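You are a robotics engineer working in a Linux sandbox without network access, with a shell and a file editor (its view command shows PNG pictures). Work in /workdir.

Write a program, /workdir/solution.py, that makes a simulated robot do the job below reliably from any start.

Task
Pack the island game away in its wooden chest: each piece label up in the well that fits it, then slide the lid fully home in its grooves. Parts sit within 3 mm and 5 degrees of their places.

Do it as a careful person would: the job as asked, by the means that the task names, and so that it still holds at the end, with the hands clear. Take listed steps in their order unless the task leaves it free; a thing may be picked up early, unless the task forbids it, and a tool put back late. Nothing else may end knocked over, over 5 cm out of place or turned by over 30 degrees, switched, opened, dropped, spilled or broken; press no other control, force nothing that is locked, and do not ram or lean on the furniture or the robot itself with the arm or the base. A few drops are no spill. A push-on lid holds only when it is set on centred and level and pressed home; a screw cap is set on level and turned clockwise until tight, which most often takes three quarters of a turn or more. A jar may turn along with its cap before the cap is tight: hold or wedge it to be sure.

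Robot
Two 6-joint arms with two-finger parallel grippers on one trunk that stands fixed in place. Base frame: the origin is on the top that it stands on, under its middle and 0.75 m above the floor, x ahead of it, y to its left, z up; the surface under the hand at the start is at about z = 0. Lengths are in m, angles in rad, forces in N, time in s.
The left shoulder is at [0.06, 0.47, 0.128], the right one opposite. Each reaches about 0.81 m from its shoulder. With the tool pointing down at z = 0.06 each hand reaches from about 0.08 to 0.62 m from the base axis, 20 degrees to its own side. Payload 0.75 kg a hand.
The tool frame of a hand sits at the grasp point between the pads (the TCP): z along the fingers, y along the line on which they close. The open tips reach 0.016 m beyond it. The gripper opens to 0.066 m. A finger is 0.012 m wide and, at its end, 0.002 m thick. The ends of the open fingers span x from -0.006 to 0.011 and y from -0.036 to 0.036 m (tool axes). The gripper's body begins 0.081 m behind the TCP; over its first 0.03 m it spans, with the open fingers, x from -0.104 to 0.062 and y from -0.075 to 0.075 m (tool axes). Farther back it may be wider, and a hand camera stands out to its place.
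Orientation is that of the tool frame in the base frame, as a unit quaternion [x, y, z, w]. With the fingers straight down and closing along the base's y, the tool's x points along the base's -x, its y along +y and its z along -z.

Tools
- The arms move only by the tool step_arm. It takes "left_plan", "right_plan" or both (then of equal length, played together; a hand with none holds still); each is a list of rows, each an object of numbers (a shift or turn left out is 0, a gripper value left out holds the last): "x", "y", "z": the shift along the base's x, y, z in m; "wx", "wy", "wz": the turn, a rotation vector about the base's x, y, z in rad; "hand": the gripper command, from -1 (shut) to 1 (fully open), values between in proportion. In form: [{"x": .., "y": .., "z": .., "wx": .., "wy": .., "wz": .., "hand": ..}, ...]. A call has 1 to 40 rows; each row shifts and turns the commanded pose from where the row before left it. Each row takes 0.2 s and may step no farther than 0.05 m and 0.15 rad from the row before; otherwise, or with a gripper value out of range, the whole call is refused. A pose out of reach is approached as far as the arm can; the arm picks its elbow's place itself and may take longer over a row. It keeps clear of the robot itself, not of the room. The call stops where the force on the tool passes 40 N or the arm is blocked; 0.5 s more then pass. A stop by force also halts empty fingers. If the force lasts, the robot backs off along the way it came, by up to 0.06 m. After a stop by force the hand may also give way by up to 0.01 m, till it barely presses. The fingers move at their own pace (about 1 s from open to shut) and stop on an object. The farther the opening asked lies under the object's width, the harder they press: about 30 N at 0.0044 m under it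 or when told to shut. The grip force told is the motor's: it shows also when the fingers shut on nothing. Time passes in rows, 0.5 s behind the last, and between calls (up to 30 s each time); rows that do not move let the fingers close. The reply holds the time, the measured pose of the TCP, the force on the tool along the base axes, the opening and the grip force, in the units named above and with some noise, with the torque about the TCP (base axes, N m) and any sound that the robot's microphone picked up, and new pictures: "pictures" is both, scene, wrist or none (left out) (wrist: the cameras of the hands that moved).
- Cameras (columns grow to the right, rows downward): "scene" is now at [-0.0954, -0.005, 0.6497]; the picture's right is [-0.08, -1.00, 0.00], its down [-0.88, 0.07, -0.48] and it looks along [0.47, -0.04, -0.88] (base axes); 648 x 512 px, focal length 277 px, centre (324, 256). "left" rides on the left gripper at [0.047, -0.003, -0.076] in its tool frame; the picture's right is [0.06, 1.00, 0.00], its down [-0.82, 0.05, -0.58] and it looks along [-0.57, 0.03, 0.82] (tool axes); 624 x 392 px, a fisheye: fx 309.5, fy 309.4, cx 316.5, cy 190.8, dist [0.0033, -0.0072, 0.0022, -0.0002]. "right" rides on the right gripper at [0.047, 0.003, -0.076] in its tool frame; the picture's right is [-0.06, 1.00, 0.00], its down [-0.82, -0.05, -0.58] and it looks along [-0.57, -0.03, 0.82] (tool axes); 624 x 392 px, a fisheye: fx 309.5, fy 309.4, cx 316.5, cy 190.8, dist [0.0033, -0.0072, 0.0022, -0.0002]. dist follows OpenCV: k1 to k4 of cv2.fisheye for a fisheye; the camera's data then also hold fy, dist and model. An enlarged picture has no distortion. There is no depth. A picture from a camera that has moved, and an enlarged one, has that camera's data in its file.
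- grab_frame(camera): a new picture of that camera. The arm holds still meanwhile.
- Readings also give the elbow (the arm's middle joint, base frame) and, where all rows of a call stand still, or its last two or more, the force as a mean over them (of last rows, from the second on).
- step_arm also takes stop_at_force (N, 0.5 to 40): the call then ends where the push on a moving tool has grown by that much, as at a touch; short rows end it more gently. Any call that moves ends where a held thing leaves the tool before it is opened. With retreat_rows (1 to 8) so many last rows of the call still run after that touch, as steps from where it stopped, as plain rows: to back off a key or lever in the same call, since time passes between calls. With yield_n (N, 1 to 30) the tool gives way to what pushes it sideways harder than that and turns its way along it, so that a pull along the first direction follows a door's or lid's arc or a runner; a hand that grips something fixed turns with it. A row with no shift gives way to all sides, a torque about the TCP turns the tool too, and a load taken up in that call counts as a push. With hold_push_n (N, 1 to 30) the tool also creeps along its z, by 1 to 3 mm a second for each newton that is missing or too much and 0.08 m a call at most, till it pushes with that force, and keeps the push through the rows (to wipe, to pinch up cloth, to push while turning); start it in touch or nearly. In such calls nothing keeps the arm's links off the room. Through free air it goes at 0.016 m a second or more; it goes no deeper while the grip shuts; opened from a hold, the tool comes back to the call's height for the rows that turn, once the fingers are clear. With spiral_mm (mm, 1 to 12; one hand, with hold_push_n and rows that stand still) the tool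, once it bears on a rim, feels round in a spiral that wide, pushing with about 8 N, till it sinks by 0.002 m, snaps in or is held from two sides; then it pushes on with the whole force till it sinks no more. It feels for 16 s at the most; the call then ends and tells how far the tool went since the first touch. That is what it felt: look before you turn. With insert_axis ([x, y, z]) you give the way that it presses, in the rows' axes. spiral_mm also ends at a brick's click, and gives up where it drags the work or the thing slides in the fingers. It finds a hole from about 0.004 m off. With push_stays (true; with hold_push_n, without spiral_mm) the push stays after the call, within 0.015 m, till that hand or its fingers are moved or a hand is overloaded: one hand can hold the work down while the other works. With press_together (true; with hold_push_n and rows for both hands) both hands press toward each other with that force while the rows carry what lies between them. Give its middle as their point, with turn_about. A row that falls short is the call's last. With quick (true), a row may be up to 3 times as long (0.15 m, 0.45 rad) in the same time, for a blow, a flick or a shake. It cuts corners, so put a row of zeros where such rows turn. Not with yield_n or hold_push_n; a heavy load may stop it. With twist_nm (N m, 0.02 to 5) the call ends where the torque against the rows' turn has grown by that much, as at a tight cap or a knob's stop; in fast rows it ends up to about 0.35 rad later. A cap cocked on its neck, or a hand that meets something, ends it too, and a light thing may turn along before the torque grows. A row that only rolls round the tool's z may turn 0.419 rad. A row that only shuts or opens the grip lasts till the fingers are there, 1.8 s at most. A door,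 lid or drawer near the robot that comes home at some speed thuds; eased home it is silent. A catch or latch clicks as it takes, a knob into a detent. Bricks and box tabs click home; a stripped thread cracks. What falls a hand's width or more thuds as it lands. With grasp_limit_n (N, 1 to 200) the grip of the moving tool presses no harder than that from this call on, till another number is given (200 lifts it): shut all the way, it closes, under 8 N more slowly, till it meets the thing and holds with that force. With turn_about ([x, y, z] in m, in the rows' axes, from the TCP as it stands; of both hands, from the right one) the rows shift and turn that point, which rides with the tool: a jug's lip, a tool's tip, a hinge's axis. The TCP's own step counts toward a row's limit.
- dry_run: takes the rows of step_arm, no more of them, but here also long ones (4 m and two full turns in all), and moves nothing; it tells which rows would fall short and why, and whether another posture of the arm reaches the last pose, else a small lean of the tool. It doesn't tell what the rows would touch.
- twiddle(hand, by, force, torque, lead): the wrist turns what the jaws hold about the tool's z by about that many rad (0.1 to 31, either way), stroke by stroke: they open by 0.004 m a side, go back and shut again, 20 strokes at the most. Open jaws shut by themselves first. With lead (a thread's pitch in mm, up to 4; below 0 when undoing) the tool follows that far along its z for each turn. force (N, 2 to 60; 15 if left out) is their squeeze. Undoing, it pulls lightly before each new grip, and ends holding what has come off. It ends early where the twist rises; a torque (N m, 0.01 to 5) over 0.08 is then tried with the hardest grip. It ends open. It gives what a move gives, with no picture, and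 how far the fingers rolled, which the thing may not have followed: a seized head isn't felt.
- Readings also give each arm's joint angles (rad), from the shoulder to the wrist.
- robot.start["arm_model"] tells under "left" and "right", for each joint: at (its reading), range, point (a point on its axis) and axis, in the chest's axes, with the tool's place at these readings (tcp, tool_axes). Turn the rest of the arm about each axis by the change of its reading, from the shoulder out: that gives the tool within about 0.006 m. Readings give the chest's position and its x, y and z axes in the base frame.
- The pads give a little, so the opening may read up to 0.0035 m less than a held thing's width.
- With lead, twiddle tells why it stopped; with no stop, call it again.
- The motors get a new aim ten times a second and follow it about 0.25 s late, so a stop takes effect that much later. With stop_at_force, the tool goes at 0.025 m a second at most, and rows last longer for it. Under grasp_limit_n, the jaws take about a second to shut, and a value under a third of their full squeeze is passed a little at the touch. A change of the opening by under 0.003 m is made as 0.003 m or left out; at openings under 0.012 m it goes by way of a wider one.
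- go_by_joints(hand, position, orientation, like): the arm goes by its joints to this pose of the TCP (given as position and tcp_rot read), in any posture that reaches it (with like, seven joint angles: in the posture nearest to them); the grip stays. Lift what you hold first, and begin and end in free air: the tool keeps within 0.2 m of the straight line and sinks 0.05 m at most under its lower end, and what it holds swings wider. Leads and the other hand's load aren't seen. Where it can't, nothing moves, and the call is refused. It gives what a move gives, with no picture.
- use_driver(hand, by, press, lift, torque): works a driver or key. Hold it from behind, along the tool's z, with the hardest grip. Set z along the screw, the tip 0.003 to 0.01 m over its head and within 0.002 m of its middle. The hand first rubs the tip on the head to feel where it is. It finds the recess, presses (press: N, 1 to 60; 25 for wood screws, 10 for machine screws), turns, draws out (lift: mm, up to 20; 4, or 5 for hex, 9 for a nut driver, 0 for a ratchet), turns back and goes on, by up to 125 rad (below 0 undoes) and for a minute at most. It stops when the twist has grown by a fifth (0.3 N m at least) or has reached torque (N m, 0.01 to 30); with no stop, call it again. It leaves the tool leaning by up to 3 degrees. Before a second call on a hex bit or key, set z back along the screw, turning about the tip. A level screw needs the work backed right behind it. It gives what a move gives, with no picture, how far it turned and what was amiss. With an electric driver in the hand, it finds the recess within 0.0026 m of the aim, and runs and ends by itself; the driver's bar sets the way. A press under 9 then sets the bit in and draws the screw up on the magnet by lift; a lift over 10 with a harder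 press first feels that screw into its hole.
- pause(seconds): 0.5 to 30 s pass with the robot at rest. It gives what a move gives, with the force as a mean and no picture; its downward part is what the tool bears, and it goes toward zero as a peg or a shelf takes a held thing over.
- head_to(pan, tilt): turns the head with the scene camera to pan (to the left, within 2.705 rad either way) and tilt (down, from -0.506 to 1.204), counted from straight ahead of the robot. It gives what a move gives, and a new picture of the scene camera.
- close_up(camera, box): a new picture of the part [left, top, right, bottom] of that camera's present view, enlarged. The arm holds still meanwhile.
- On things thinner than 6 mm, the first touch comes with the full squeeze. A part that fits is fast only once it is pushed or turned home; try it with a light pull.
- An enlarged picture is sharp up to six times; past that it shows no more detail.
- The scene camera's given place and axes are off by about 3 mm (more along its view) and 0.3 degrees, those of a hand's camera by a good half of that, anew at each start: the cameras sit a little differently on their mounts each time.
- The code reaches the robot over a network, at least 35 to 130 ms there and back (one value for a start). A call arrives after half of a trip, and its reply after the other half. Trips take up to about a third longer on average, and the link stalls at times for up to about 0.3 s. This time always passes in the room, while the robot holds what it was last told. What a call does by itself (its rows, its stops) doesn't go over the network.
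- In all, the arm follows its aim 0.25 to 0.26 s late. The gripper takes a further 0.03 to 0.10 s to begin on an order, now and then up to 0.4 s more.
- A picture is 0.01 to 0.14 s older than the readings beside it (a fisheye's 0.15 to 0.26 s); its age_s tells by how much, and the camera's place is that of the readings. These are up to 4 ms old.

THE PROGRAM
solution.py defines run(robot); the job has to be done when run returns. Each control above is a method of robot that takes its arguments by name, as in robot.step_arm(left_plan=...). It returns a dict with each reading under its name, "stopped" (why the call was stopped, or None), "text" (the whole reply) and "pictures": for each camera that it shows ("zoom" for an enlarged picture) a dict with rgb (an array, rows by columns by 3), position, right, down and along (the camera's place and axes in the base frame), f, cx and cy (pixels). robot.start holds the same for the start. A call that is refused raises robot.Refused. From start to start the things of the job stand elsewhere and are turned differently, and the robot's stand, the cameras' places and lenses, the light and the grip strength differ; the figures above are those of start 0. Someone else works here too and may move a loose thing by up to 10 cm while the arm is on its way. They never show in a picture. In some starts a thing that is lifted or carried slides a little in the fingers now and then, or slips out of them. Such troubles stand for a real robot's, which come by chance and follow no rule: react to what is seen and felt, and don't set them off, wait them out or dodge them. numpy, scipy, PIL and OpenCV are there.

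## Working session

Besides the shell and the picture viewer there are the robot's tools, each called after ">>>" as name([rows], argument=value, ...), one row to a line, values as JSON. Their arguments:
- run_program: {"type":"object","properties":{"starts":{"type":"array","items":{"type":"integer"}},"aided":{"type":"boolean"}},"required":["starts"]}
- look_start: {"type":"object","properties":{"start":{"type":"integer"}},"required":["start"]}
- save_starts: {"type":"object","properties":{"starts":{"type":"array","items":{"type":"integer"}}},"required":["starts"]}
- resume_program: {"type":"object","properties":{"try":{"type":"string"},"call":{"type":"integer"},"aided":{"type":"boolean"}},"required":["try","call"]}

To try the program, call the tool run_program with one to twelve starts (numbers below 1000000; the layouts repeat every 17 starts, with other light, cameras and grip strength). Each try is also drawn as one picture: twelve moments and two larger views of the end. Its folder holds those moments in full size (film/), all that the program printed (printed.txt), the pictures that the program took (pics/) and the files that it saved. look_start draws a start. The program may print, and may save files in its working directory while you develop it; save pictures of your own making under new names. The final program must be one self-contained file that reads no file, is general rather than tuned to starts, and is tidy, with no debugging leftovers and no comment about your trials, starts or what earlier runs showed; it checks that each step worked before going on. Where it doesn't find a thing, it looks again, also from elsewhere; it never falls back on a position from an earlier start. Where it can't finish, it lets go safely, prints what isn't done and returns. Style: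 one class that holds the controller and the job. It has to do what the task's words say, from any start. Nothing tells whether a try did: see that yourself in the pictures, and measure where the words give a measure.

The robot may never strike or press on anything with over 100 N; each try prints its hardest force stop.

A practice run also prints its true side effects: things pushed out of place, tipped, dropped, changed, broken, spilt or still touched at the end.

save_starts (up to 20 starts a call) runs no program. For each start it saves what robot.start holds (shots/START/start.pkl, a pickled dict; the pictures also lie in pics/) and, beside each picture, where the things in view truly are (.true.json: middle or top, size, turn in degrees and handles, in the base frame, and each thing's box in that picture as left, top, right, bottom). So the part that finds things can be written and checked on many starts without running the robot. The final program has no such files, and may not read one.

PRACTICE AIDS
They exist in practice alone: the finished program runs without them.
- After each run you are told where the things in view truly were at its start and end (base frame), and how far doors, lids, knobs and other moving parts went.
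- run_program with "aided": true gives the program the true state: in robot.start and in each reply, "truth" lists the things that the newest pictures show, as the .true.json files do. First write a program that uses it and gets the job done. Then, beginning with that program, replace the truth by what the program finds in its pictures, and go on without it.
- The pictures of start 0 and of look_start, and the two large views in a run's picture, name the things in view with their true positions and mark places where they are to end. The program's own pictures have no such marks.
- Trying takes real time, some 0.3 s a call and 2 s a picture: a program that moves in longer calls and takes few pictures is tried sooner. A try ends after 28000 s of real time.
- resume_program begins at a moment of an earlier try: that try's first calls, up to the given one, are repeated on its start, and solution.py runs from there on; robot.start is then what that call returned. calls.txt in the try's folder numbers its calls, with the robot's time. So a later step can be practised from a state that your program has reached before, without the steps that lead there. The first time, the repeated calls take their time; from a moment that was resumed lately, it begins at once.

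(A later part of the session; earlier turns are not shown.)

>>> run_program(starts=[0], aided=true)

```text
start 0: the program ran to its end; ended at 659 s after 365 calls; force stops 0; side effects: none; picture: runs/008_start0/film.png
truly, at the start (base frame, m): wooden game chest middle [0.325, -0.043, 0.032], turned -91.0 degrees; map tile box middle [0.572, 0.059, 0.02], turned -177.0 degrees; dice cup middle [0.159, 0.19, 0.022], turned 34.0 degrees; sand timer middle [0.007, -0.151, 0.022], turned -1.0 degrees; ship box middle [0.343, 0.315, 0.023], turned 171.0 degrees; tide card box middle [0.552, 0.335, 0.022], turned -167.0 degrees; pawn box middle [0.254, 0.191, 0.022], turned -111.0 degrees; coin tin middle [0.252, -0.354, 0.021], turned 16.0 degrees; sliding lid middle [0.413, -0.346, 0.017], turned -70.0 degrees; parts tray middle [0.34, 0.245, 0.006], turned -90.0 degrees; parts tray middle [0.368, -0.363, 0.006], turned -70.0 degrees
truly, at the end (base frame, m): wooden game chest middle [0.317, -0.029, 0.032], turned -91.0 degrees; map tile box middle [0.572, 0.059, 0.02], turned -177.0 degrees; dice cup middle [0.159, 0.19, 0.022], turned 34.0 degrees; sand timer middle [0.007, -0.151, 0.022], turned -1.0 degrees; ship box middle [0.286, 0.043, 0.024], turned -91.0 degrees; tide card box middle [0.552, 0.335, 0.022], turned -167.0 degrees; pawn box middle [0.282, -0.05, 0.023], turned -91.0 degrees; coin tin middle [0.279, -0.1, 0.026], turned 88.0 degrees; sliding lid middle [0.413, -0.346, 0.017], turned -70.0 degrees; orange walking shorts middle [0.397, -0.712, 0.028], its own corners (two of the hem, then the upper outer ends) [[0.434, -0.735, 0.001], [0.426, -0.641, 0.001], [0.44, -0.628, 0.044], [0.463, -0.754, 0.011]], the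 middle of its top edge [0.406, -0.629, 0.051], 22% lying open; folded shorts middle [0.122, -0.751, 0.024], turned -89.0 degrees; folded shorts middle [0.104, -0.765, 0.008], turned -91.0 degrees; parts tray middle [0.368, -0.363, 0.006], turned -70.0 degrees; parts tray middle [0.34, 0.245, 0.006], turned -90.0 degrees
rp 2239 inn [-5.9 -3.7 -9.2] [8.2 8.7 0.1] vs truth [14.3  2.5 72.2] tilt 19
#295 t580   see right coin tin held FAIL sup 0.27 con 0.17 n73 surp 4223 inn [ -8.2  -3.6 -11.6] [ 7.6 16.1  0.8] vs truth [14.3  2.5 72.2] tilt 19
the coin tin is not seen in the hand
#295 t580 SURVEY ['coin tin']
#310 t592   see head coin tin  OK sup 0.45 con 0.36 n24 surp 0 inn [ 4.8 -3.1  2.2] [-0.  -0.1  2.1] vs truth [ 156.6 -219.5   -6.5] tilt 19
#310 t592 PICK coin tin right lean 0 w 34 cost 0.4 onward 0.0 q [ 0.4  0.3  1.8 -0.1  1.1 -0.5]
#311 t602   see right coin tin  FAIL sup 0.16 con 0.12 n92 surp 2 inn [-11.2   5.4  -5.3] [-0.2  0.9  0.2] vs truth [ 156.6 -219.5   -6.5] tilt 19
the coin tin is not where it was
#311 t602 SURVEY ['coin tin']
#326 t613   see head coin tin  OK sup 0.42 con 0.31 n21 surp 0 inn [ 3.  15.4 -3.1] [0.2 0.  0.2] vs truth [ 158.6 -230.4   -8.6] tilt 19
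#326 t613 PICK coin tin right lean -0 w 34 cost 0.3 onward 0.0 q [ 0.4  0.3  1.8 -0.1  1.1 -0.2]
#327 t622   see right coin tin  FAIL sup 0.15 con 0.12 n91 surp 5 inn [-14.5  18.2 -11.1] [-0.1  1.8  0.7] vs truth [ 158.6 -230.4   -8.6] tilt 19
the coin tin is not where it was
#327 t622 SURVEY ['coin tin']
#342 t632   see head coin tin  OK sup 0.43 con 0.24 n30 surp 0 inn [ 2.9 14.6 -2.9] [0.2 0.  0.7] vs truth [ 158.6 -235.3   -8.4] tilt 19
#342 t632 PICK coin tin right lean -0 w 34 cost 0.3 onward 0.0 q [ 0.4  0.3  1.8 -0.1  1.1  0. ]
#343 t641   see right coin tin  FAIL sup 0.13 con 0.06 n93 surp 4 inn [-15.4  19.1   5.5] [0.6 0.  0.7] vs truth [ 158.6 -235.3   -8.4] tilt 19
the coin tin is not where it was
#343 t641 SURVEY ['coin tin']
Traceback (most recent call last):
  File "solution.py", line 1160, in run
    try: p.work()
         ~~~~~~^^
  File "solution.py", line 1086, in work
    self.pack(piece)
    ~~~~~~~~~^^^^^^^
  File "solution.py", line 1066, in pack
    plan = self.best_pick(piece)
  File "solution.py", line 946, in best_pick
    T, blocks, options = self.where(piece), self.blocks(piece), []
                         ~~~~~~~~~~^^^^^^^
  File "solution.py", line 586, in where
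    T = thing.base @ twist(x[thing.slot])
        ~~~~~~~~~~~^~~~~~~~~~~~~~~~~~~~~~
ValueError: matmul: Input operand 0 does not have enough dimensions (has 0, gufunc core with signature (n?,k),(k,m?)->(n?,m?) requires 1)
left offsets [ 0.1 -0.4  0.2  1.2 -2.9 -2. ] mount [ 2.1  0.3 -0.1  1.8  3.6 -0.4]
right offsets [-0.9 -0.3  0.2  3.  -2.8  3.9] mount [-0.  -0.2  0.1  0.1 -0.6  0.4]
calls 365 real 828 s
```

```bash
cd /workdir; head -c 15000 runs/008_start0/printed.txt | cut -c1-190
```

```text
#0 t0 SURVEY ['chest', 'lid', 'ship box', 'pawn box', 'coin tin', 'map tile box', 'dice cup', 'tide card box', 'sand timer']
#3 t13   see head chest  OK sup 0.85 con 0.40 n526 surp 0 inn [-1.6 -6.4 -0.3] [ 0.  -0.  -3.7] vs truth [ 4.5  2.6 -0. ] tilt 0
#3 t13   see head lid  OK sup 0.94 con 0.20 n134 surp 0 inn [-6.5 -4.2 -2.1] [ 0.2 -0.1 -5.6] vs truth [ 8.9  1.2 -3. ] tilt 0
#9 t13   see head ship box  OK sup 0.95 con 0.60 n100 surp 0 inn [  1.6 -14.9  -5.5] [-0.1 -0.2  0.1] vs truth [ 8.8 13.3 -4.1] tilt 0
#9 t13   see head pawn box  OK sup 0.94 con 0.67 n92 surp 0 inn [ 1.9  0.4 -1.8] [ 0.  -0.3  9.7] vs truth [ 6.6 10.3 -2.9] tilt 0
#9 t13   see head coin tin  OK sup 0.66 con 0.39 n112 surp 0 inn [ 1.   1.2 -0.6] [-0.  -0.   0.4] vs truth [ 8.5  6.1 -2.7] tilt 0
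#9 t13   see head map tile box  OK sup 0.88 con 0.53 n150 surp 0 inn [-15.6   0.6  -7.7] [-0.   0.2  3.4] vs truth [15.4 10.2 -1.5] tilt 0
#9 t13   see head dice cup  OK sup 0.86 con 0.57 n116 surp 0 inn [-1.8  0.9 -1.5] [ 0.1 -0.1 -2.6] vs truth [7.3 8.  1.5] tilt 0
#9 t13   see head tide card box  OK sup 0.81 con 0.34 n108 surp 0 inn [-0.  0.  0.] [ 0.  -0.1 -2.2] vs truth [ 9.  11.3  2.7] tilt 0
#9 t13   see head sand timer  OK sup 0.83 con 0.47 n71 surp 0 inn [-1.2  1.5 -1.8] [ 0.  -0.2 -0. ] vs truth [7.8 6.9 2. ] tilt 0
#10 t32   see left chest  OK sup 0.76 con 0.42 n481 surp 0 inn [-13.1   4.5  -4.5] [ 1.8  2.1 -2.5] vs truth [9.3 7.2 0. ] tilt 0
#10 t32 PICK ship box left lean -0 w 36 cost 0.4 onward 1.9 q [-0.5  0.1  2.1 -0.   1.   1.3]
#11 t37   see left ship box  OK sup 0.95 con 0.69 n108 surp 3 inn [-6.7 -8.   1.3] [-0.7  0.2 -0.5] vs truth [10.2 10.9 -1.7] tilt 0
#12 t39   see left ship box  OK sup 0.96 con 0.69 n108 surp 1 inn [0.5 0.1 0.7] [ 0.  -0.1 -0. ] vs truth [10.2 10.9 -1.8] tilt 0
#14 t42   held gap 34.8 force 12.9 grip err [-0.3 -2.2  1.4  0.1 -0.1 -0.2]
#14 t42 INSERT ship box release 2 q [-1.1  0.6  1.3 -0.   1.3 -1. ]
#15 t48   see left ship box held OK sup 0.92 con 0.66 n96 surp 0 inn [ 1.1 -0.8  0.4] [ 0.4 -0.1  0. ] vs truth [13.6  8.9 -1.6] tilt 2
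#15 t48   see left chest  OK sup 0.76 con 0.41 n303 surp 0 inn [ 4.7  2.7 -2.6] [ 0.5 -0.3  0.6] vs truth [9.6 6.8 0. ] tilt 0
#16 t51   see left ship box held OK sup 0.79 con 0.54 n93 surp 5 inn [-0.1 -0.5  0. ] [-0.4  0.1  0. ] vs truth [10.1  7.6  0.3] tilt 1
#16 t51   see left chest  OK sup 0.70 con 0.41 n258 surp 0 inn [-0.1 -0.  -0.2] [ 0.1 -0.1  0.2] vs truth [9.6 6.7 0. ] tilt 0
#16 t51   misfit off 2.45 h 18.5 tilt 0.5 xy 2.44 -0.42 yaw 0.03
#22 t62   see left ship box held OK sup 0.78 con 0.54 n92 surp 3 inn [-0.4 -0.2  0.3] [-0.5  0.2  0.1] vs truth [10.1  6.9 -0.1] tilt 0
#22 t62   see left chest  OK sup 0.72 con 0.39 n271 surp 0 inn [-0.2  0.1  0.4] [ 0.1 -0.   0. ] vs truth [9.6 6.7 0. ] tilt 0
#22 t62   misfit off 1.74 h 18.7 tilt 0.3 xy -1.73 1.28 yaw 0.03
#26 t68   see left ship box held OK sup 0.77 con 0.53 n92 surp 5 inn [-0.4 -0.4  0.2] [-0.7  0.3 -0. ] vs truth [10.4  7.2 -0.2] tilt 0
#26 t68   see left chest  OK sup 0.72 con 0.42 n262 surp 0 inn [-0.  -0.1  0.3] [ 0. -0.  0.] vs truth [9.6 6.5 0. ] tilt 0
#26 t68   misfit off 0.38 h 17.7 tilt 0.4 xy 0.23 -0.37 yaw 0.01
#27 t71   see left ship box held OK sup 0.89 con 0.56 n80 surp 7 inn [ 0.4 -0.   0. ] [ 0.1 -0.4  0. ] vs truth [10.1  6.9 -0. ] tilt 0
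#27 t71   see left chest  OK sup 0.72 con 0.40 n247 surp 0 inn [-0.  -0.1  0. ] [0. 0. 0.] vs truth [9.6 7.5 0. ] tilt 0
#27 t71   misfit off 1.02 h 4.9 tilt 0.2 xy -0.62 1.00 yaw -0.04
#34 t83   see left ship box held OK sup 0.82 con 0.55 n92 surp 3 inn [-0.3 -0.2  0.2] [-0.2  0.  -0. ] vs truth [10.5  7.2 -0.3] tilt 0
#34 t83   see left chest  OK sup 0.66 con 0.36 n296 surp 40 inn [-1.7  3.   0.1] [0. 0. 0.] vs truth [9.9 7.5 0.1] tilt 0
#34 t83   misfit off 3.69 h 19.6 tilt 0.4 xy -2.86 3.67 yaw -0.03
#40 t94   see left ship box held OK sup 0.83 con 0.55 n93 surp 2 inn [-0.1 -0.1 -0.2] [-0.1  0.  -0. ] vs truth [10.   7.3 -0. ] tilt 1
#40 t94   see left chest  OK sup 0.73 con 0.41 n270 surp 0 inn [ 0.  -0.  -0.1] [0.1 0.  0. ] vs truth [9.9 7.4 0.1] tilt 0
#40 t94   misfit off 1.84 h 17.9 tilt 0.8 xy -0.18 1.76 yaw 0.16
#46 t104   see left ship box held OK sup 0.77 con 0.53 n92 surp 2 inn [0.1 0.  0.1] [-0.  -0.1 -0.1] vs truth [ 9.7  6.8 -0.4] tilt 0
#46 t104   see left chest  OK sup 0.72 con 0.42 n259 surp 0 inn [ 0.1 -0.2 -0.1] [0. 0. 0.] vs truth [10.   7.3  0.1] tilt 0
#46 t104   misfit off 1.34 h 16.4 tilt 0.4 xy 1.12 -1.22 yaw 0.25
#52 t115   see left ship box held OK sup 0.73 con 0.52 n93 surp 8 inn [0.4 0.  0. ] [-0.1 -0.2 -0.1] vs truth [9.8 7.2 0. ] tilt 1
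#52 t115   see left chest  OK sup 0.72 con 0.42 n245 surp 1 inn [ 0.1 -0.1  0.3] [ 0. -0.  0.] vs truth [10.   7.2  0.1] tilt 0
#52 t115   misfit off 2.84 h 13.7 tilt 0.8 xy 1.41 -2.83 yaw 0.02
#58 t125   see left ship box held OK sup 0.80 con 0.55 n92 surp 6 inn [-0.1  0.4 -0.1] [ 0.2 -0.2 -0. ] vs truth [10.   6.9 -0.1] tilt 1
#58 t125   see left chest  OK sup 0.72 con 0.42 n268 surp 3 inn [-0.3  0.8 -0.1] [0. 0. 0.] vs truth [9.9 6.5 0.1] tilt 0
#58 t125   misfit off 2.45 h 20.0 tilt 0.4 xy -0.33 2.34 yaw 0.25
#64 t136   see left ship box held OK sup 0.83 con 0.53 n93 surp 3 inn [ 0.2 -0.2 -0.1] [-0.3 -0.1  0.1] vs truth [ 9.8  6.9 -0.4] tilt 0
#64 t136   see left chest  OK sup 0.72 con 0.41 n269 surp 0 inn [ 0.1 -0.   0. ] [-0. -0.  0.] vs truth [10.   6.5  0.1] tilt 0
the ship box doesn't go into its well
#64 t136 INSERT ship box release 2 q [-1.1  0.6  1.3 -0.   1.3 -1. ]
#65 t139   see left ship box held OK sup 0.90 con 0.68 n92 surp 8 inn [0.1 0.3 0.3] [ 0.2 -0.1  0.1] vs truth [ 9.7  6.1 -0.6] tilt 1
#65 t139   see left chest  OK sup 0.77 con 0.41 n288 surp 0 inn [-0.3 -0.3  0.1] [-0.1  0.  -0. ] vs truth [9.9 6.5 0.1] tilt 0
#66 t142   see left ship box held OK sup 0.86 con 0.57 n93 surp 2 inn [ 0.1 -0.2 -0.1] [-0.2 -0.   0. ] vs truth [10.4  7.4  0.4] tilt 1
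#66 t142   see left chest  OK sup 0.74 con 0.43 n269 surp 0 inn [ 0.2  0.3 -0.1] [ 0. -0.  0.] vs truth [10.   6.5  0.1] tilt 0
#66 t142   misfit off 0.31 h 26.3 tilt 1.0 xy 0.31 -0.13 yaw -0.00
#67 t145   see left ship box held OK sup 0.82 con 0.54 n79 surp 16 inn [ 0.7  0.5 -0.3] [ 0.5 -0.8  0.2] vs truth [10.3  7.4 -0.2] tilt 2
#67 t145   see left chest  OK sup 0.70 con 0.40 n247 surp 0 inn [0.1 0.2 0.2] [ 0. -0.  0.] vs truth [10.1  6.6  0.1] tilt 0
#67 t145   misfit off 0.87 h 4.6 tilt 1.8 xy 0.08 0.83 yaw 0.08
#74 t157   see left ship box held OK sup 0.78 con 0.55 n92 surp 5 inn [-0.5 -0.5  0.2] [-0.5  0.4 -0.2] vs truth [ 9.6  6.4 -0.5] tilt 1
#74 t157   see left chest  OK sup 0.71 con 0.37 n306 surp 63 inn [-3.2  3.3 -0. ] [-0.  0.  0.] vs truth [9.9 6.9 0.1] tilt 0
#74 t157   misfit off 4.89 h 19.4 tilt 0.2 xy -1.85 4.82 yaw 0.14
#80 t168   see left ship box held OK sup 0.74 con 0.52 n92 surp 5 inn [-0.4 -0.1  0.3] [ 0.2  0.  -0.1] vs truth [10.3  7.  -0.1] tilt 1
#80 t168   see left chest  OK sup 0.72 con 0.41 n259 surp 0 inn [-0.2 -0.   0.3] [-0. -0. -0.] vs truth [9.8 6.9 0.2] tilt 0
#80 t168   misfit off 1.99 h 14.7 tilt 0.7 xy 0.53 -1.98 yaw -0.02
#86 t178   see left ship box held OK sup 0.85 con 0.54 n92 surp 0 inn [ 0.1 -0.  -0. ] [-0.1 -0.1 -0. ] vs truth [9.9 7.1 0. ] tilt 1
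#86 t178   see left chest  OK sup 0.72 con 0.42 n271 surp 0 inn [ 0.2  0.2 -0. ] [ 0. -0.  0.] vs truth [9.9 7.  0.2] tilt 0
#86 t178   misfit off 1.49 h 17.8 tilt 0.3 xy -0.14 1.42 yaw -0.15
#92 t189   see left ship box held OK sup 0.79 con 0.54 n93 surp 4 inn [ 0.4 -0.1 -0.4] [-0.  -0.1  0. ] vs truth [9.6 6.4 0. ] tilt 1
#92 t189   see left chest  OK sup 0.72 con 0.41 n269 surp 0 inn [ 0.3  0.1 -0.2] [-0. -0.  0.] vs truth [10.   7.1  0.1] tilt 0
#92 t189   misfit off 1.27 h 17.9 tilt 0.1 xy 1.22 1.09 yaw -0.16
#98 t200   see left ship box held OK sup 0.78 con 0.54 n92 surp 13 inn [0.4 0.4 0.1] [ 0.3 -0.8  0.1] vs truth [10.   7.2 -0.3] tilt 0
#98 t200   see left chest  OK sup 0.74 con 0.42 n266 surp 0 inn [-0.2  0.1  0. ] [ 0.  0. -0.] vs truth [10.   7.1  0.2] tilt 0
#98 t200   misfit off 0.66 h 17.6 tilt 0.9 xy -0.63 0.16 yaw 0.06
#99 t202   see left ship box held OK sup 0.86 con 0.58 n81 surp 1 inn [-0.1 -0.2 -0. ] [ 0.   0.2 -0.1] vs truth [ 9.9  7.2 -0.5] tilt 1
#99 t202   see left chest  OK sup 0.62 con 0.36 n289 surp 4 inn [-0.  -0.8  0.1] [-0. -0.  0.] vs truth [10.   6.5  0.1] tilt 0
#99 t202   misfit off 1.56 h 5.2 tilt 0.9 xy -1.54 0.54 yaw -0.05
#106 t214   see left ship box held OK sup 0.79 con 0.53 n92 surp 1 inn [-0.2  0.   0.3] [-0.1  0.3  0.1] vs truth [10.   6.6 -0.8] tilt 1
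#106 t214   see left chest  OK sup 0.65 con 0.34 n304 surp 9 inn [-0.6  1.5  0. ] [ 0.  -0.   0.1] vs truth [10.9  6.1  0.1] tilt 0
#106 t214   misfit off 0.45 h 14.4 tilt 0.7 xy 0.43 -0.45 yaw -0.01
#107 t217   see left ship box held OK sup 0.85 con 0.59 n79 surp 3 inn [-0.2 -0.2  0. ] [ 0.  -0.1  0. ] vs truth [10.9  6.2 -0.2] tilt 2
#107 t217   see left chest  OK sup 0.72 con 0.41 n259 surp 0 inn [-0.2  0.2  0.4] [-0.  -0.   0.1] vs truth [10.8  6.2  0.2] tilt 0
#107 t217   misfit off 0.72 h 6.6 tilt 1.4 xy -0.48 0.70 yaw -0.04
#114 t229   see left ship box held OK sup 0.78 con 0.52 n93 surp 8 inn [-0.2 -0.6 -0. ] [-0.5  0.3  0. ] vs truth [10.5  6.2  0. ] tilt 1
#114 t229   see left chest  OK sup 0.75 con 0.38 n308 surp 10 inn [-0.9  1.5  0.1] [-0.   0.   0.2] vs truth [11.3  5.   0.2] tilt 0
#114 t229   misfit off 0.54 h 15.2 tilt 0.1 xy -0.53 0.37 yaw 0.03
#115 t232   see left ship box held OK sup 0.81 con 0.56 n79 surp 12 inn [ 0.5  0.5 -0.4] [ 0.5 -1.   0.3] vs truth [10.   5.7  0.3] tilt 1
#115 t232   see left chest  OK sup 0.76 con 0.37 n294 surp 6 inn [-0.2 -0.6  0.6] [-0.1 -0.   0.2] vs truth [10.3  6.5  0.1] tilt 0
#115 t232   misfit off 1.21 h 3.9 tilt 0.4 xy -1.18 1.07 yaw 0.08
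#117 t236   see left chest  OK sup 0.74 con 0.39 n371 surp 4 inn [-0.8  0.8  0.2] [-0.1  0.   0.2] vs truth [10.1  4.8  0.1] tilt 0
#117 t236   see left ship box  OK sup 0.92 con 0.66 n93 surp 0 inn [ 0.3 -0.3 -0.3] [-0.1  0.1 -0. ] vs truth [10.3  5.5 -0.1] tilt 0
#117 t236   DONE ship box [-0.5  0.6 -0.1  0.  -0.1 -0. ]
#117 t236 PICK pawn box left lean 10 w 40 cost 0.5 onward 0.3 q [-1.   0.1  2.2  0.1  0.8 -0.7]
#118 t240   see left pawn box  OK sup 0.94 con 0.68 n92 surp 1 inn [-1.7 -2.4  0.7] [-0.2 -0.2 -0.3] vs truth [ 9.6  8.4 -1.8] tilt 0
#119 t242   see left pawn box  OK sup 0.88 con 0.69 n92 surp 1 inn [0.1 0.2 0.3] [-0.  -0.   0.1] vs truth [ 9.6  8.4 -1.7] tilt 0
#121 t246   held gap 38.8 force 13.4 grip err [-0.6  0.   1.9 -0.4  0.   0.4]
#121 t246 INSERT pawn box release 0 q [-1.2  0.8  0.9  0.1  1.4 -1.2]
#122 t251   see left pawn box held OK sup 0.93 con 0.65 n67 surp 1 inn [1.1 2.2 0.2] [ 0.3 -0.5 -0.5] vs truth [14.5  6.5 -1.1] tilt 1
#122 t251   see left chest  OK sup 0.80 con 0.38 n233 surp 0 inn [ 3.3  2.  -0.6] [0.2 0.  0.3] vs truth [10.6  4.6  0.1] tilt 0
#123 t254   see left pawn box held OK sup 0.92 con 0.61 n56 surp 3 inn [ 0.   0.3 -0.1] [0.3 0.1 0.2] vs truth [11.8  4.9 -1.1] tilt 1
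#123 t254   see left chest  OK sup 0.76 con 0.36 n252 surp 1 inn [-0.1  0.5  0.1] [-0. -0. -0.] vs truth [10.6  4.8  0.1] tilt 0
#123 t254   misfit off 3.77 h 12.8 tilt 0.6 xy 3.71 -0.44 yaw 0.15
#129 t264   see left pawn box held OK sup 0.89 con 0.62 n67 surp 21 inn [0.5 0.4 0.1] [ 0.6 -0.3  0.3] vs truth [12.5  4.8 -0.6] tilt 0
#129 t264   see left chest  OK sup 0.79 con 0.37 n248 surp 1 inn [ 0.2 -0.3  0.1] [ 0. -0.  0.] vs truth [10.7  4.6  0.1] tilt 0
#129 t264   misfit off 3.06 h 14.3 tilt 0.3 xy 0.14 -2.89 yaw 0.47
#135 t275   see left pawn box held OK sup 0.90 con 0.63 n66 surp 1 inn [-0.   0.  -0.1] [-0.3 -0.   0. ] vs truth [12.5  4.7 -1.4] tilt 1
#135 t275   see left chest  OK sup 0.81 con 0.37 n245 surp 1 inn [-0.3  0.3 -0.1] [ 0.   0.  -0.1] vs truth [11.6  4.8  0.1] tilt 0
#135 t275   misfit off 1.17 h 18.7 tilt 0.3 xy -0.38 -1.16 yaw -0.02
#141 t285   see left pawn box held OK sup 0.89 con 0.64 n67 surp 8 inn [-0.1 -0.3  0.1] [ 0.2 -0.2  0.2] vs truth [12.6  4.9 -1. ] tilt 1
#141 t285   see left chest  OK sup 0.77 con 0.38 n242 surp 0 inn [-0.1  0.1 -0.1] [ 0.  -0.  -0.1] vs truth [11.6  4.8  0.1] tilt 0
#141 t285   misfit off 2.38 h 20.0 tilt 0.7 xy -2.37 -0.43 yaw -0.02
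#147 t295   see left pawn box held OK sup 0.89 con 0.63 n67 surp 3 inn [-0.3  0.1  0.1] [ 0.2  0.2 -0.1] vs truth [12.5  4.6 -0.6] tilt 1
#147 t295   see left chest  OK sup 0.79 con 0.37 n243 surp 0 inn [-0.  -0.1  0.1] [-0.  0. -0.] vs truth [11.6  4.8  0.1] tilt 0
#147 t295   misfit off 2.07 h 21.3 tilt 0.2 xy -1.44 -2.06 yaw -0.05
#153 t306   see left pawn box held OK sup 0.85 con 0.63 n67 surp 61 inn [-0.8 -0.2  0.5] [-0.3  2.2 -0.2] vs truth [12.2  4.5 -1.1] tilt 3
#153 t306   see left chest  OK sup 0.73 con 0.37 n243 surp 0 inn [ 0.2 -0.1  0.1] [-0. -0. -0.] vs truth [11.7  4.8  0.1] tilt 0
#153 t306   misfit off 2.21 h 14.8 tilt 2.5 xy 0.46 2.08 yaw -0.30
#159 t316   see left pawn box held OK sup 0.82 con 0.66 n68 surp 1290 inn [-3.4  0.1 -4.2] [ 0.5  8.2 -0.2] vs truth [12.8  5.4 -1.5] tilt 8
#159 t316   see left chest  OK sup 0.77 con 0.38 n246 surp 0 inn [ 0.2  0.1 -0.3] [ 0. -0. -0.] vs truth [11.7  4.8  0.1] tilt 0
#159 t316   misfit off 4.27 h 15.8 tilt 7.8 xy -1.82 4.04 yaw -0.13
#164 t325   see left pawn box held OK sup 0.86 con 0.60 n58 surp 9 inn [-0.2 -0.1 -0.3] [-0.2 -0.2 -0.2] vs truth [12.5  5.2 -1.4] tilt 0
#164 t325   see left chest  OK sup 0.71 con 0.39 n194 surp 1 inn [-0.3  0.4 -0.6] [ 0.1  0.  -0.1] vs truth [11.6  4.8  0.1] tilt 0
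#164 t325   misfit off 0.44 h 16.1 tilt 0.1 xy -0.21 -0.35 yaw -0.25
#165 t328   see left pawn box held OK sup 0.86 con 0.59 n52 surp 9 inn [-0.   0.3 -0.5] [-0.   0.2  0. ] vs truth [12.9  4.9 -0.8] tilt 1
#165 t328   see left chest  OK sup 0.71 con 0.38 n193 surp 0 inn [ 0.3  0.1 -0.3] [ 0.  -0.  -0.1] vs truth [11.7  4.8  0.1] tilt 0
#165 t328   misfit off 1.46 h 6.3 tilt 0.6 xy -1.41 -0.39 yaw -0.13
#172 t340   see left pawn box held OK sup 0.86 con 0.59 n58 surp 1 inn [ 0.2  0.1 -0.2] [-0.  -0.3  0. ] vs truth [12.6  4.2 -0.3] tilt 0
#172 t340   see left chest  OK sup 0.75 con 0.39 n192 surp 1 inn [-0.   0.5  0. ] [ 0. -0. -0.] vs truth [11.7  4.   0.1] tilt 0
the pawn box doesn't go into its well
#172 t340 INSERT pawn box release 0 q [-1.3  0.8  1.   0.3  1.3 -1.3]
#173 t344   see left pawn box held OK sup 0.91 con 0.66 n69 surp 6 inn [0.3 0.  0. ] [ 0.1 -0.5 -0.1] vs truth [12.2  4.5 -0.6] tilt 0
#173 t344   see left chest  OK sup 0.75 con 0.34 n256 surp 0 inn [-0.4 -0.1 -0. ] [ 0.  0. -0.] vs truth [11.7  4.   0.1] tilt 0
#174 t347   see left pawn box held OK sup 0.76 con 0.58 n70 surp 7 inn [-0.1  0.3 -0. ] [-0.1  0.2 -0.1] vs truth [13.3  4.3 -0.2] tilt 1
#174 t347   see left chest  OK sup 0.77 con 0.37 n179 surp 0 inn [0.  0.1 0.3] [ 0. -0. -0.] vs truth [11.6  4.   0.1] tilt 0
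#174 t347   misfit off 0.58 h 24.6 tilt 0.9 xy 0.55 0.19 yaw 0.10
#180 t357   see left pawn box held OK sup 0.86 con 0.60 n58 surp 2 inn [ 0.3 -0.1 -0.1] [-0.1 -0.1  0. ] vs truth [12.6  4.5 -0.3] tilt 1
#180 t357   see left c
```

```bash
cd /workdir && ls && cat build.sh && wc -l src/*.py work/*.py && cat src/p1_geometry.py src/p2_shapes.py
```

```text
__pycache__
build.sh
pics
runs
shots
solution.py
src
start0
work
#!/bin/sh
# build.sh [dev] [extra file]
cd /workdir
cat src/p*.py > solution.py
if [ "$1" = dev ]; then cat work/dev.py $2 >> solution.py; fi
python3 -m py_compile solution.py && wc -l solution.py
   83 src/p1_geometry.py
  137 src/p2_shapes.py
  207 src/p3_vision.py
   99 src/p4_arm.py
  573 src/p5_packer.py
   16 work/an3.py
   15 work/an4.py
   10 work/an5.py
   11 work/an6.py
   30 work/an7.py
   99 work/calchest.py
   17 work/chest0.py
   65 work/dev.py
   43 work/exp2.py
   32 work/exp3.py
   20 work/exp4.py
   15 work/exp5.py
   29 work/exp_head.py
   19 work/fitcmd.py
   33 work/geo.py
   16 work/kin0.py
   17 work/lib.py
   11 work/mont.py
   21 work/t1.py
   47 work/t2.py
    9 work/t3.py
   25 work/t4.py
   10 work/t5.py
   57 work/t6.py
   53 work/vis0.py
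 1819 total
"""Packs the island game into its chest and slides the lid home."""
import itertools
from types import SimpleNamespace as Record

import cv2
import numpy as np
from scipy.linalg import block_diag
from scipy.spatial import ConvexHull
from scipy.spatial.transform import Rotation

MM = 1e-3
DEG = np.pi / 180
UP = np.array([0.0, 0.0, 1.0])


# ---------------------------------------------------------------- poses

def pose(rotation=np.eye(3), position=(0, 0, 0)):
    T = np.eye(4)
    T[:3, :3], T[:3, 3] = rotation, position
    return T


def shift(x, y, z):
    return pose(position=(x, y, z))


def turn(axis, angle):
    """Pose turned about the x (0), y (1) or z (2) axis."""
    T, a, b = np.eye(4), (axis + 1) % 3, (axis + 2) % 3
    T[a, a] = T[b, b] = np.cos(angle)
    T[b, a], T[a, b] = np.sin(angle), -np.sin(angle)
    return T


def inverse(T):
    return pose(T[:3, :3].T, -T[:3, :3].T @ T[:3, 3])


def apply(T, points):
    return np.asarray(points) @ T[:3, :3].T + T[:3, 3]


def twist(v):
    """Pose (or stack of poses) from a shift followed by a rotation vector."""
    v = np.asarray(v, float)
    T = np.zeros(v.shape[:-1] + (4, 4))
    T[..., :3, :3] = Rotation.from_rotvec(v[..., 3:]).as_matrix()
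    T[..., :3, 3], T[..., 3, 3] = v[..., :3], 1
    return T


def untwist(T):
    return np.r_[T[:3, 3], Rotation.from_matrix(T[:3, :3]).as_rotvec()]


def difference(target, start):
    """Shift and rotation vector, in base axes, that lead from one pose to another."""
    return np.r_[target[:3, 3] - start[:3, 3],
                 Rotation.from_matrix(target[:3, :3] @ start[:3, :3].T).as_rotvec()]


def unit(v):
    return v / (np.linalg.norm(v, axis=-1, keepdims=True) + 1e-12)


def angle_between(a, b):
    return np.arccos(np.clip(a @ b, -1, 1))


def lattice(low, high, spacing):
    axes = [np.linspace(a, b, int((b - a) / spacing) + 2) for a, b in zip(low, high)]
    return np.array(list(itertools.product(*axes)))


def doubt(T, sideways, height, tilt, yaw, pivot=None):
    """Covariance, in the frame of pose T, of an upset given in mm and degrees along the base's axes."""
    arm = np.zeros(3) if pivot is None else T[:3, 3] - pivot
    A = block_diag(T[:3, :3].T, T[:3, :3].T)
    A[:3, 3:] = T[:3, :3].T @ np.cross(np.eye(3), arm).T
    return A @ np.diag(np.r_[np.array([sideways, sideways, height]) * MM, np.array([tilt, tilt, yaw]) * DEG] ** 2) @ A.T


# ---------------------------------------------------------------- shapes

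COLOURS = ("white", "blue", "sea", "teal", "green", "red", "brown", "yellow", "wood", "grey")


def rectangle(length, width):
    return np.array([(-1, -1), (1, -1), (1, 1), (-1, 1)]) * (length / 2, width / 2)


def circle(diameter, sides=48):
    a = np.arange(sides) * 2 * np.pi / sides
    return np.c_[np.cos(a), np.sin(a)] * diameter / 2


def figure(size):
    return rectangle(*size) if len(size) == 2 else circle(*size)


def at_height(polygon, z):
    return np.c_[polygon, np.full(len(polygon), z)]


def edge(a, b, face, beyond, colour, step, crease=False):
    """Samples along an edge (given in mm) of a face, which lies on its left.

    Columns: point, direction, normal of the face, normal of the face beyond the edge,
    colour, and whether it also shows when both faces are in view.
    """
    n = max(1, int(np.linalg.norm(b - a) / step))
    points = a + (np.arange(n)[:, None] + 0.5) / n * (b - a)
    rest = np.r_[unit(b - a), face, beyond, COLOURS.index(colour), crease]
    return np.c_[points * MM, np.tile(rest, (n, 1))]


def sides(polygon, z):
    """Start, end and outward normal of each side of an anticlockwise polygon."""
    corners = at_height(polygon, z)
    ends = np.roll(corners, -1, axis=0)
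    return list(zip(corners, ends, unit(np.cross(ends - corners, UP))))


def mark(polygon, z, colour, step):
    return [edge(a, b, UP, -UP, colour, step) for a, b, _ in sides(polygon, z)]


def prism(polygon, bottom, top, colour, step):
    edges, walls, drop = [], sides(polygon, top), UP * (top - bottom)
    for (a, b, n), (_, _, m) in zip(walls, walls[1:] + walls[:1]):
        for p, q, other in ((a, b, UP), (b - drop, a - drop, -UP)):
            edges += [edge(p, q, other, n, colour, step), edge(q, p, n, other, colour, step)]
        if top - bottom > 2 * step:
            edges += [edge(b - drop, b, n, m, colour, step), edge(b, b - drop, m, n, colour, step)]
    return edges


def hollow(polygon, floor, top, step):
    edges, drop = [], UP * (top - floor)
    for a, b, n in sides(polygon, top):
        edges += [edge(b, a, UP, -n, "white", step, crease=True),
                  edge(b - drop, a - drop, -n, n, "white", step)]
    return edges


def solid(polygon, bottom, top):
    """Upright convex block (given in mm) as its corners and its bounding planes."""
    polygon = polygon[::3] if len(polygon) > 16 else polygon
    corners = np.r_[at_height(polygon, bottom), at_height(polygon, top)] * MM
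    return Record(corners=corners, planes=np.unique(ConvexHull(corners).equations.round(6), axis=0))


def make_shape(edges, solids, colour, turns, shades=(), **more):
    """Shades are the solids that may hide the shape's own edges; turns, how often it fits itself."""
    table = np.vstack(edges)
    corners = np.vstack([s.corners for s in solids])
    low, high = corners.min(0), corners.max(0)
    return Record(points=table[:, :3], along=table[:, 3:6], face=table[:, 6:9], beyond=table[:, 9:12],
                  colours=table[:, 12].astype(int), crease=table[:, 13] > 0, solids=solids,
                  colour=COLOURS.index(colour), corners=corners, size=high - low, middle=(low + high) / 2,
                  turns=[turn(2, 2 * np.pi * k / turns) for k in range(turns)], round=turns > 4,
                  shades=[s.planes for s in shades], **more)


def grounded(shape, T):
    """Pose with the turn of T at which the shape stands on the origin."""
    R = T[:3, :3]
    return pose(R, -np.r_[(R @ shape.middle)[:2], (shape.corners @ R[2]).min()])


# name: outline, height, label, colour, place of its well in the chest (x, y, turn in degrees)
PIECES = {
    "ship box": ((54, 36), 36, (48, 22), "red", (-72, -33, 90)),
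    "pawn box": ((40, 40), 34, (34, 22), "green", (21, -34, 0)),
    "coin tin": ((34,), 32, (29,), "yellow", (73, -34, 0)),
    "map tile box": ((84, 44), 40, (78, 22), "blue", (-50, 37, 0)),
    "dice cup": ((46,), 43, (40,), "brown", (70, 36, 0)),
    "tide card box": ((62, 21), 44, (56, 16), "teal", (-26, -31, 90)),
    "sand timer": ((24,), 44, None, "yellow", (20, 38, 0)),
}
WELL_FLOOR, INSERT_TOP, SILL_TOP, WALL_TOP = 6, 20, 52.6, 64
WELL_PLAY = 1.6


def piece_shape(outline, height, label, colour, well):
    polygon = figure(outline)
    if label:
        edges = prism(polygon, 0, height, colour, 4) + mark(figure(label), height, "white", 3)
    else:
        edges = prism(polygon, 0, height, colour, height)
        edges += [edge(a, b, n, -n, colour, 4) for a, b, n in sides(polygon, height - 4)]
    seat = shift(well[0] * MM, well[1] * MM, WELL_FLOOR * MM) @ turn(2, well[2] * DEG)
    turns = 24 if len(outline) == 1 else 4 if outline[0] == outline[1] else 2
    return make_shape(edges, [solid(polygon, 0, height)], colour, turns, labelled=bool(label), seat=seat)


def chest_shape():
    """The chest stands on z = 0 and takes its lid from the +x end."""
    walls = np.array([(113, 83), (-113, 83), (-113, -83), (113, -83),
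                      (113, -75), (-105, -75), (-105, 75), (113, 75)])
    sill, inside = rectangle(8, 150) + (109, 0), rectangle(210, 150)
    edges = prism(walls, 0, WALL_TOP, "brown", 8) + prism(sill, 0, SILL_TOP, "brown", 8)
    edges += mark(inside, INSERT_TOP, "white", 6)
    for outline, _, _, _, (x, y, angle) in PIECES.values():
        polygon = figure(np.add(outline, WELL_PLAY))
        polygon = polygon[::2] if len(outline) == 1 else polygon @ turn(2, angle * DEG)[:2, :2].T
        edges += hollow(polygon + (x, y), WELL_FLOOR, INSERT_TOP, 5)
    solids = [solid(rectangle(226, 8) + (0, y), 0, WALL_TOP) for y in (-79, 79)]
    solids += [solid(rectangle(8, 166) - (109, 0), 0, WALL_TOP), solid(sill, 0, SILL_TOP)]
    return make_shape(edges, solids + [solid(inside, 0, INSERT_TOP)], "brown", 1, shades=solids)


def lid_shape():
    plate = rectangle(221, 156.4)
    edges = mark(rectangle(197, 140.2), 5, "sea", 5)
    knob = solid(circle(20), 5, 24)
    return make_shape(edges, [solid(plate, 0, 5), knob], "sea", 2, shades=[knob])
```

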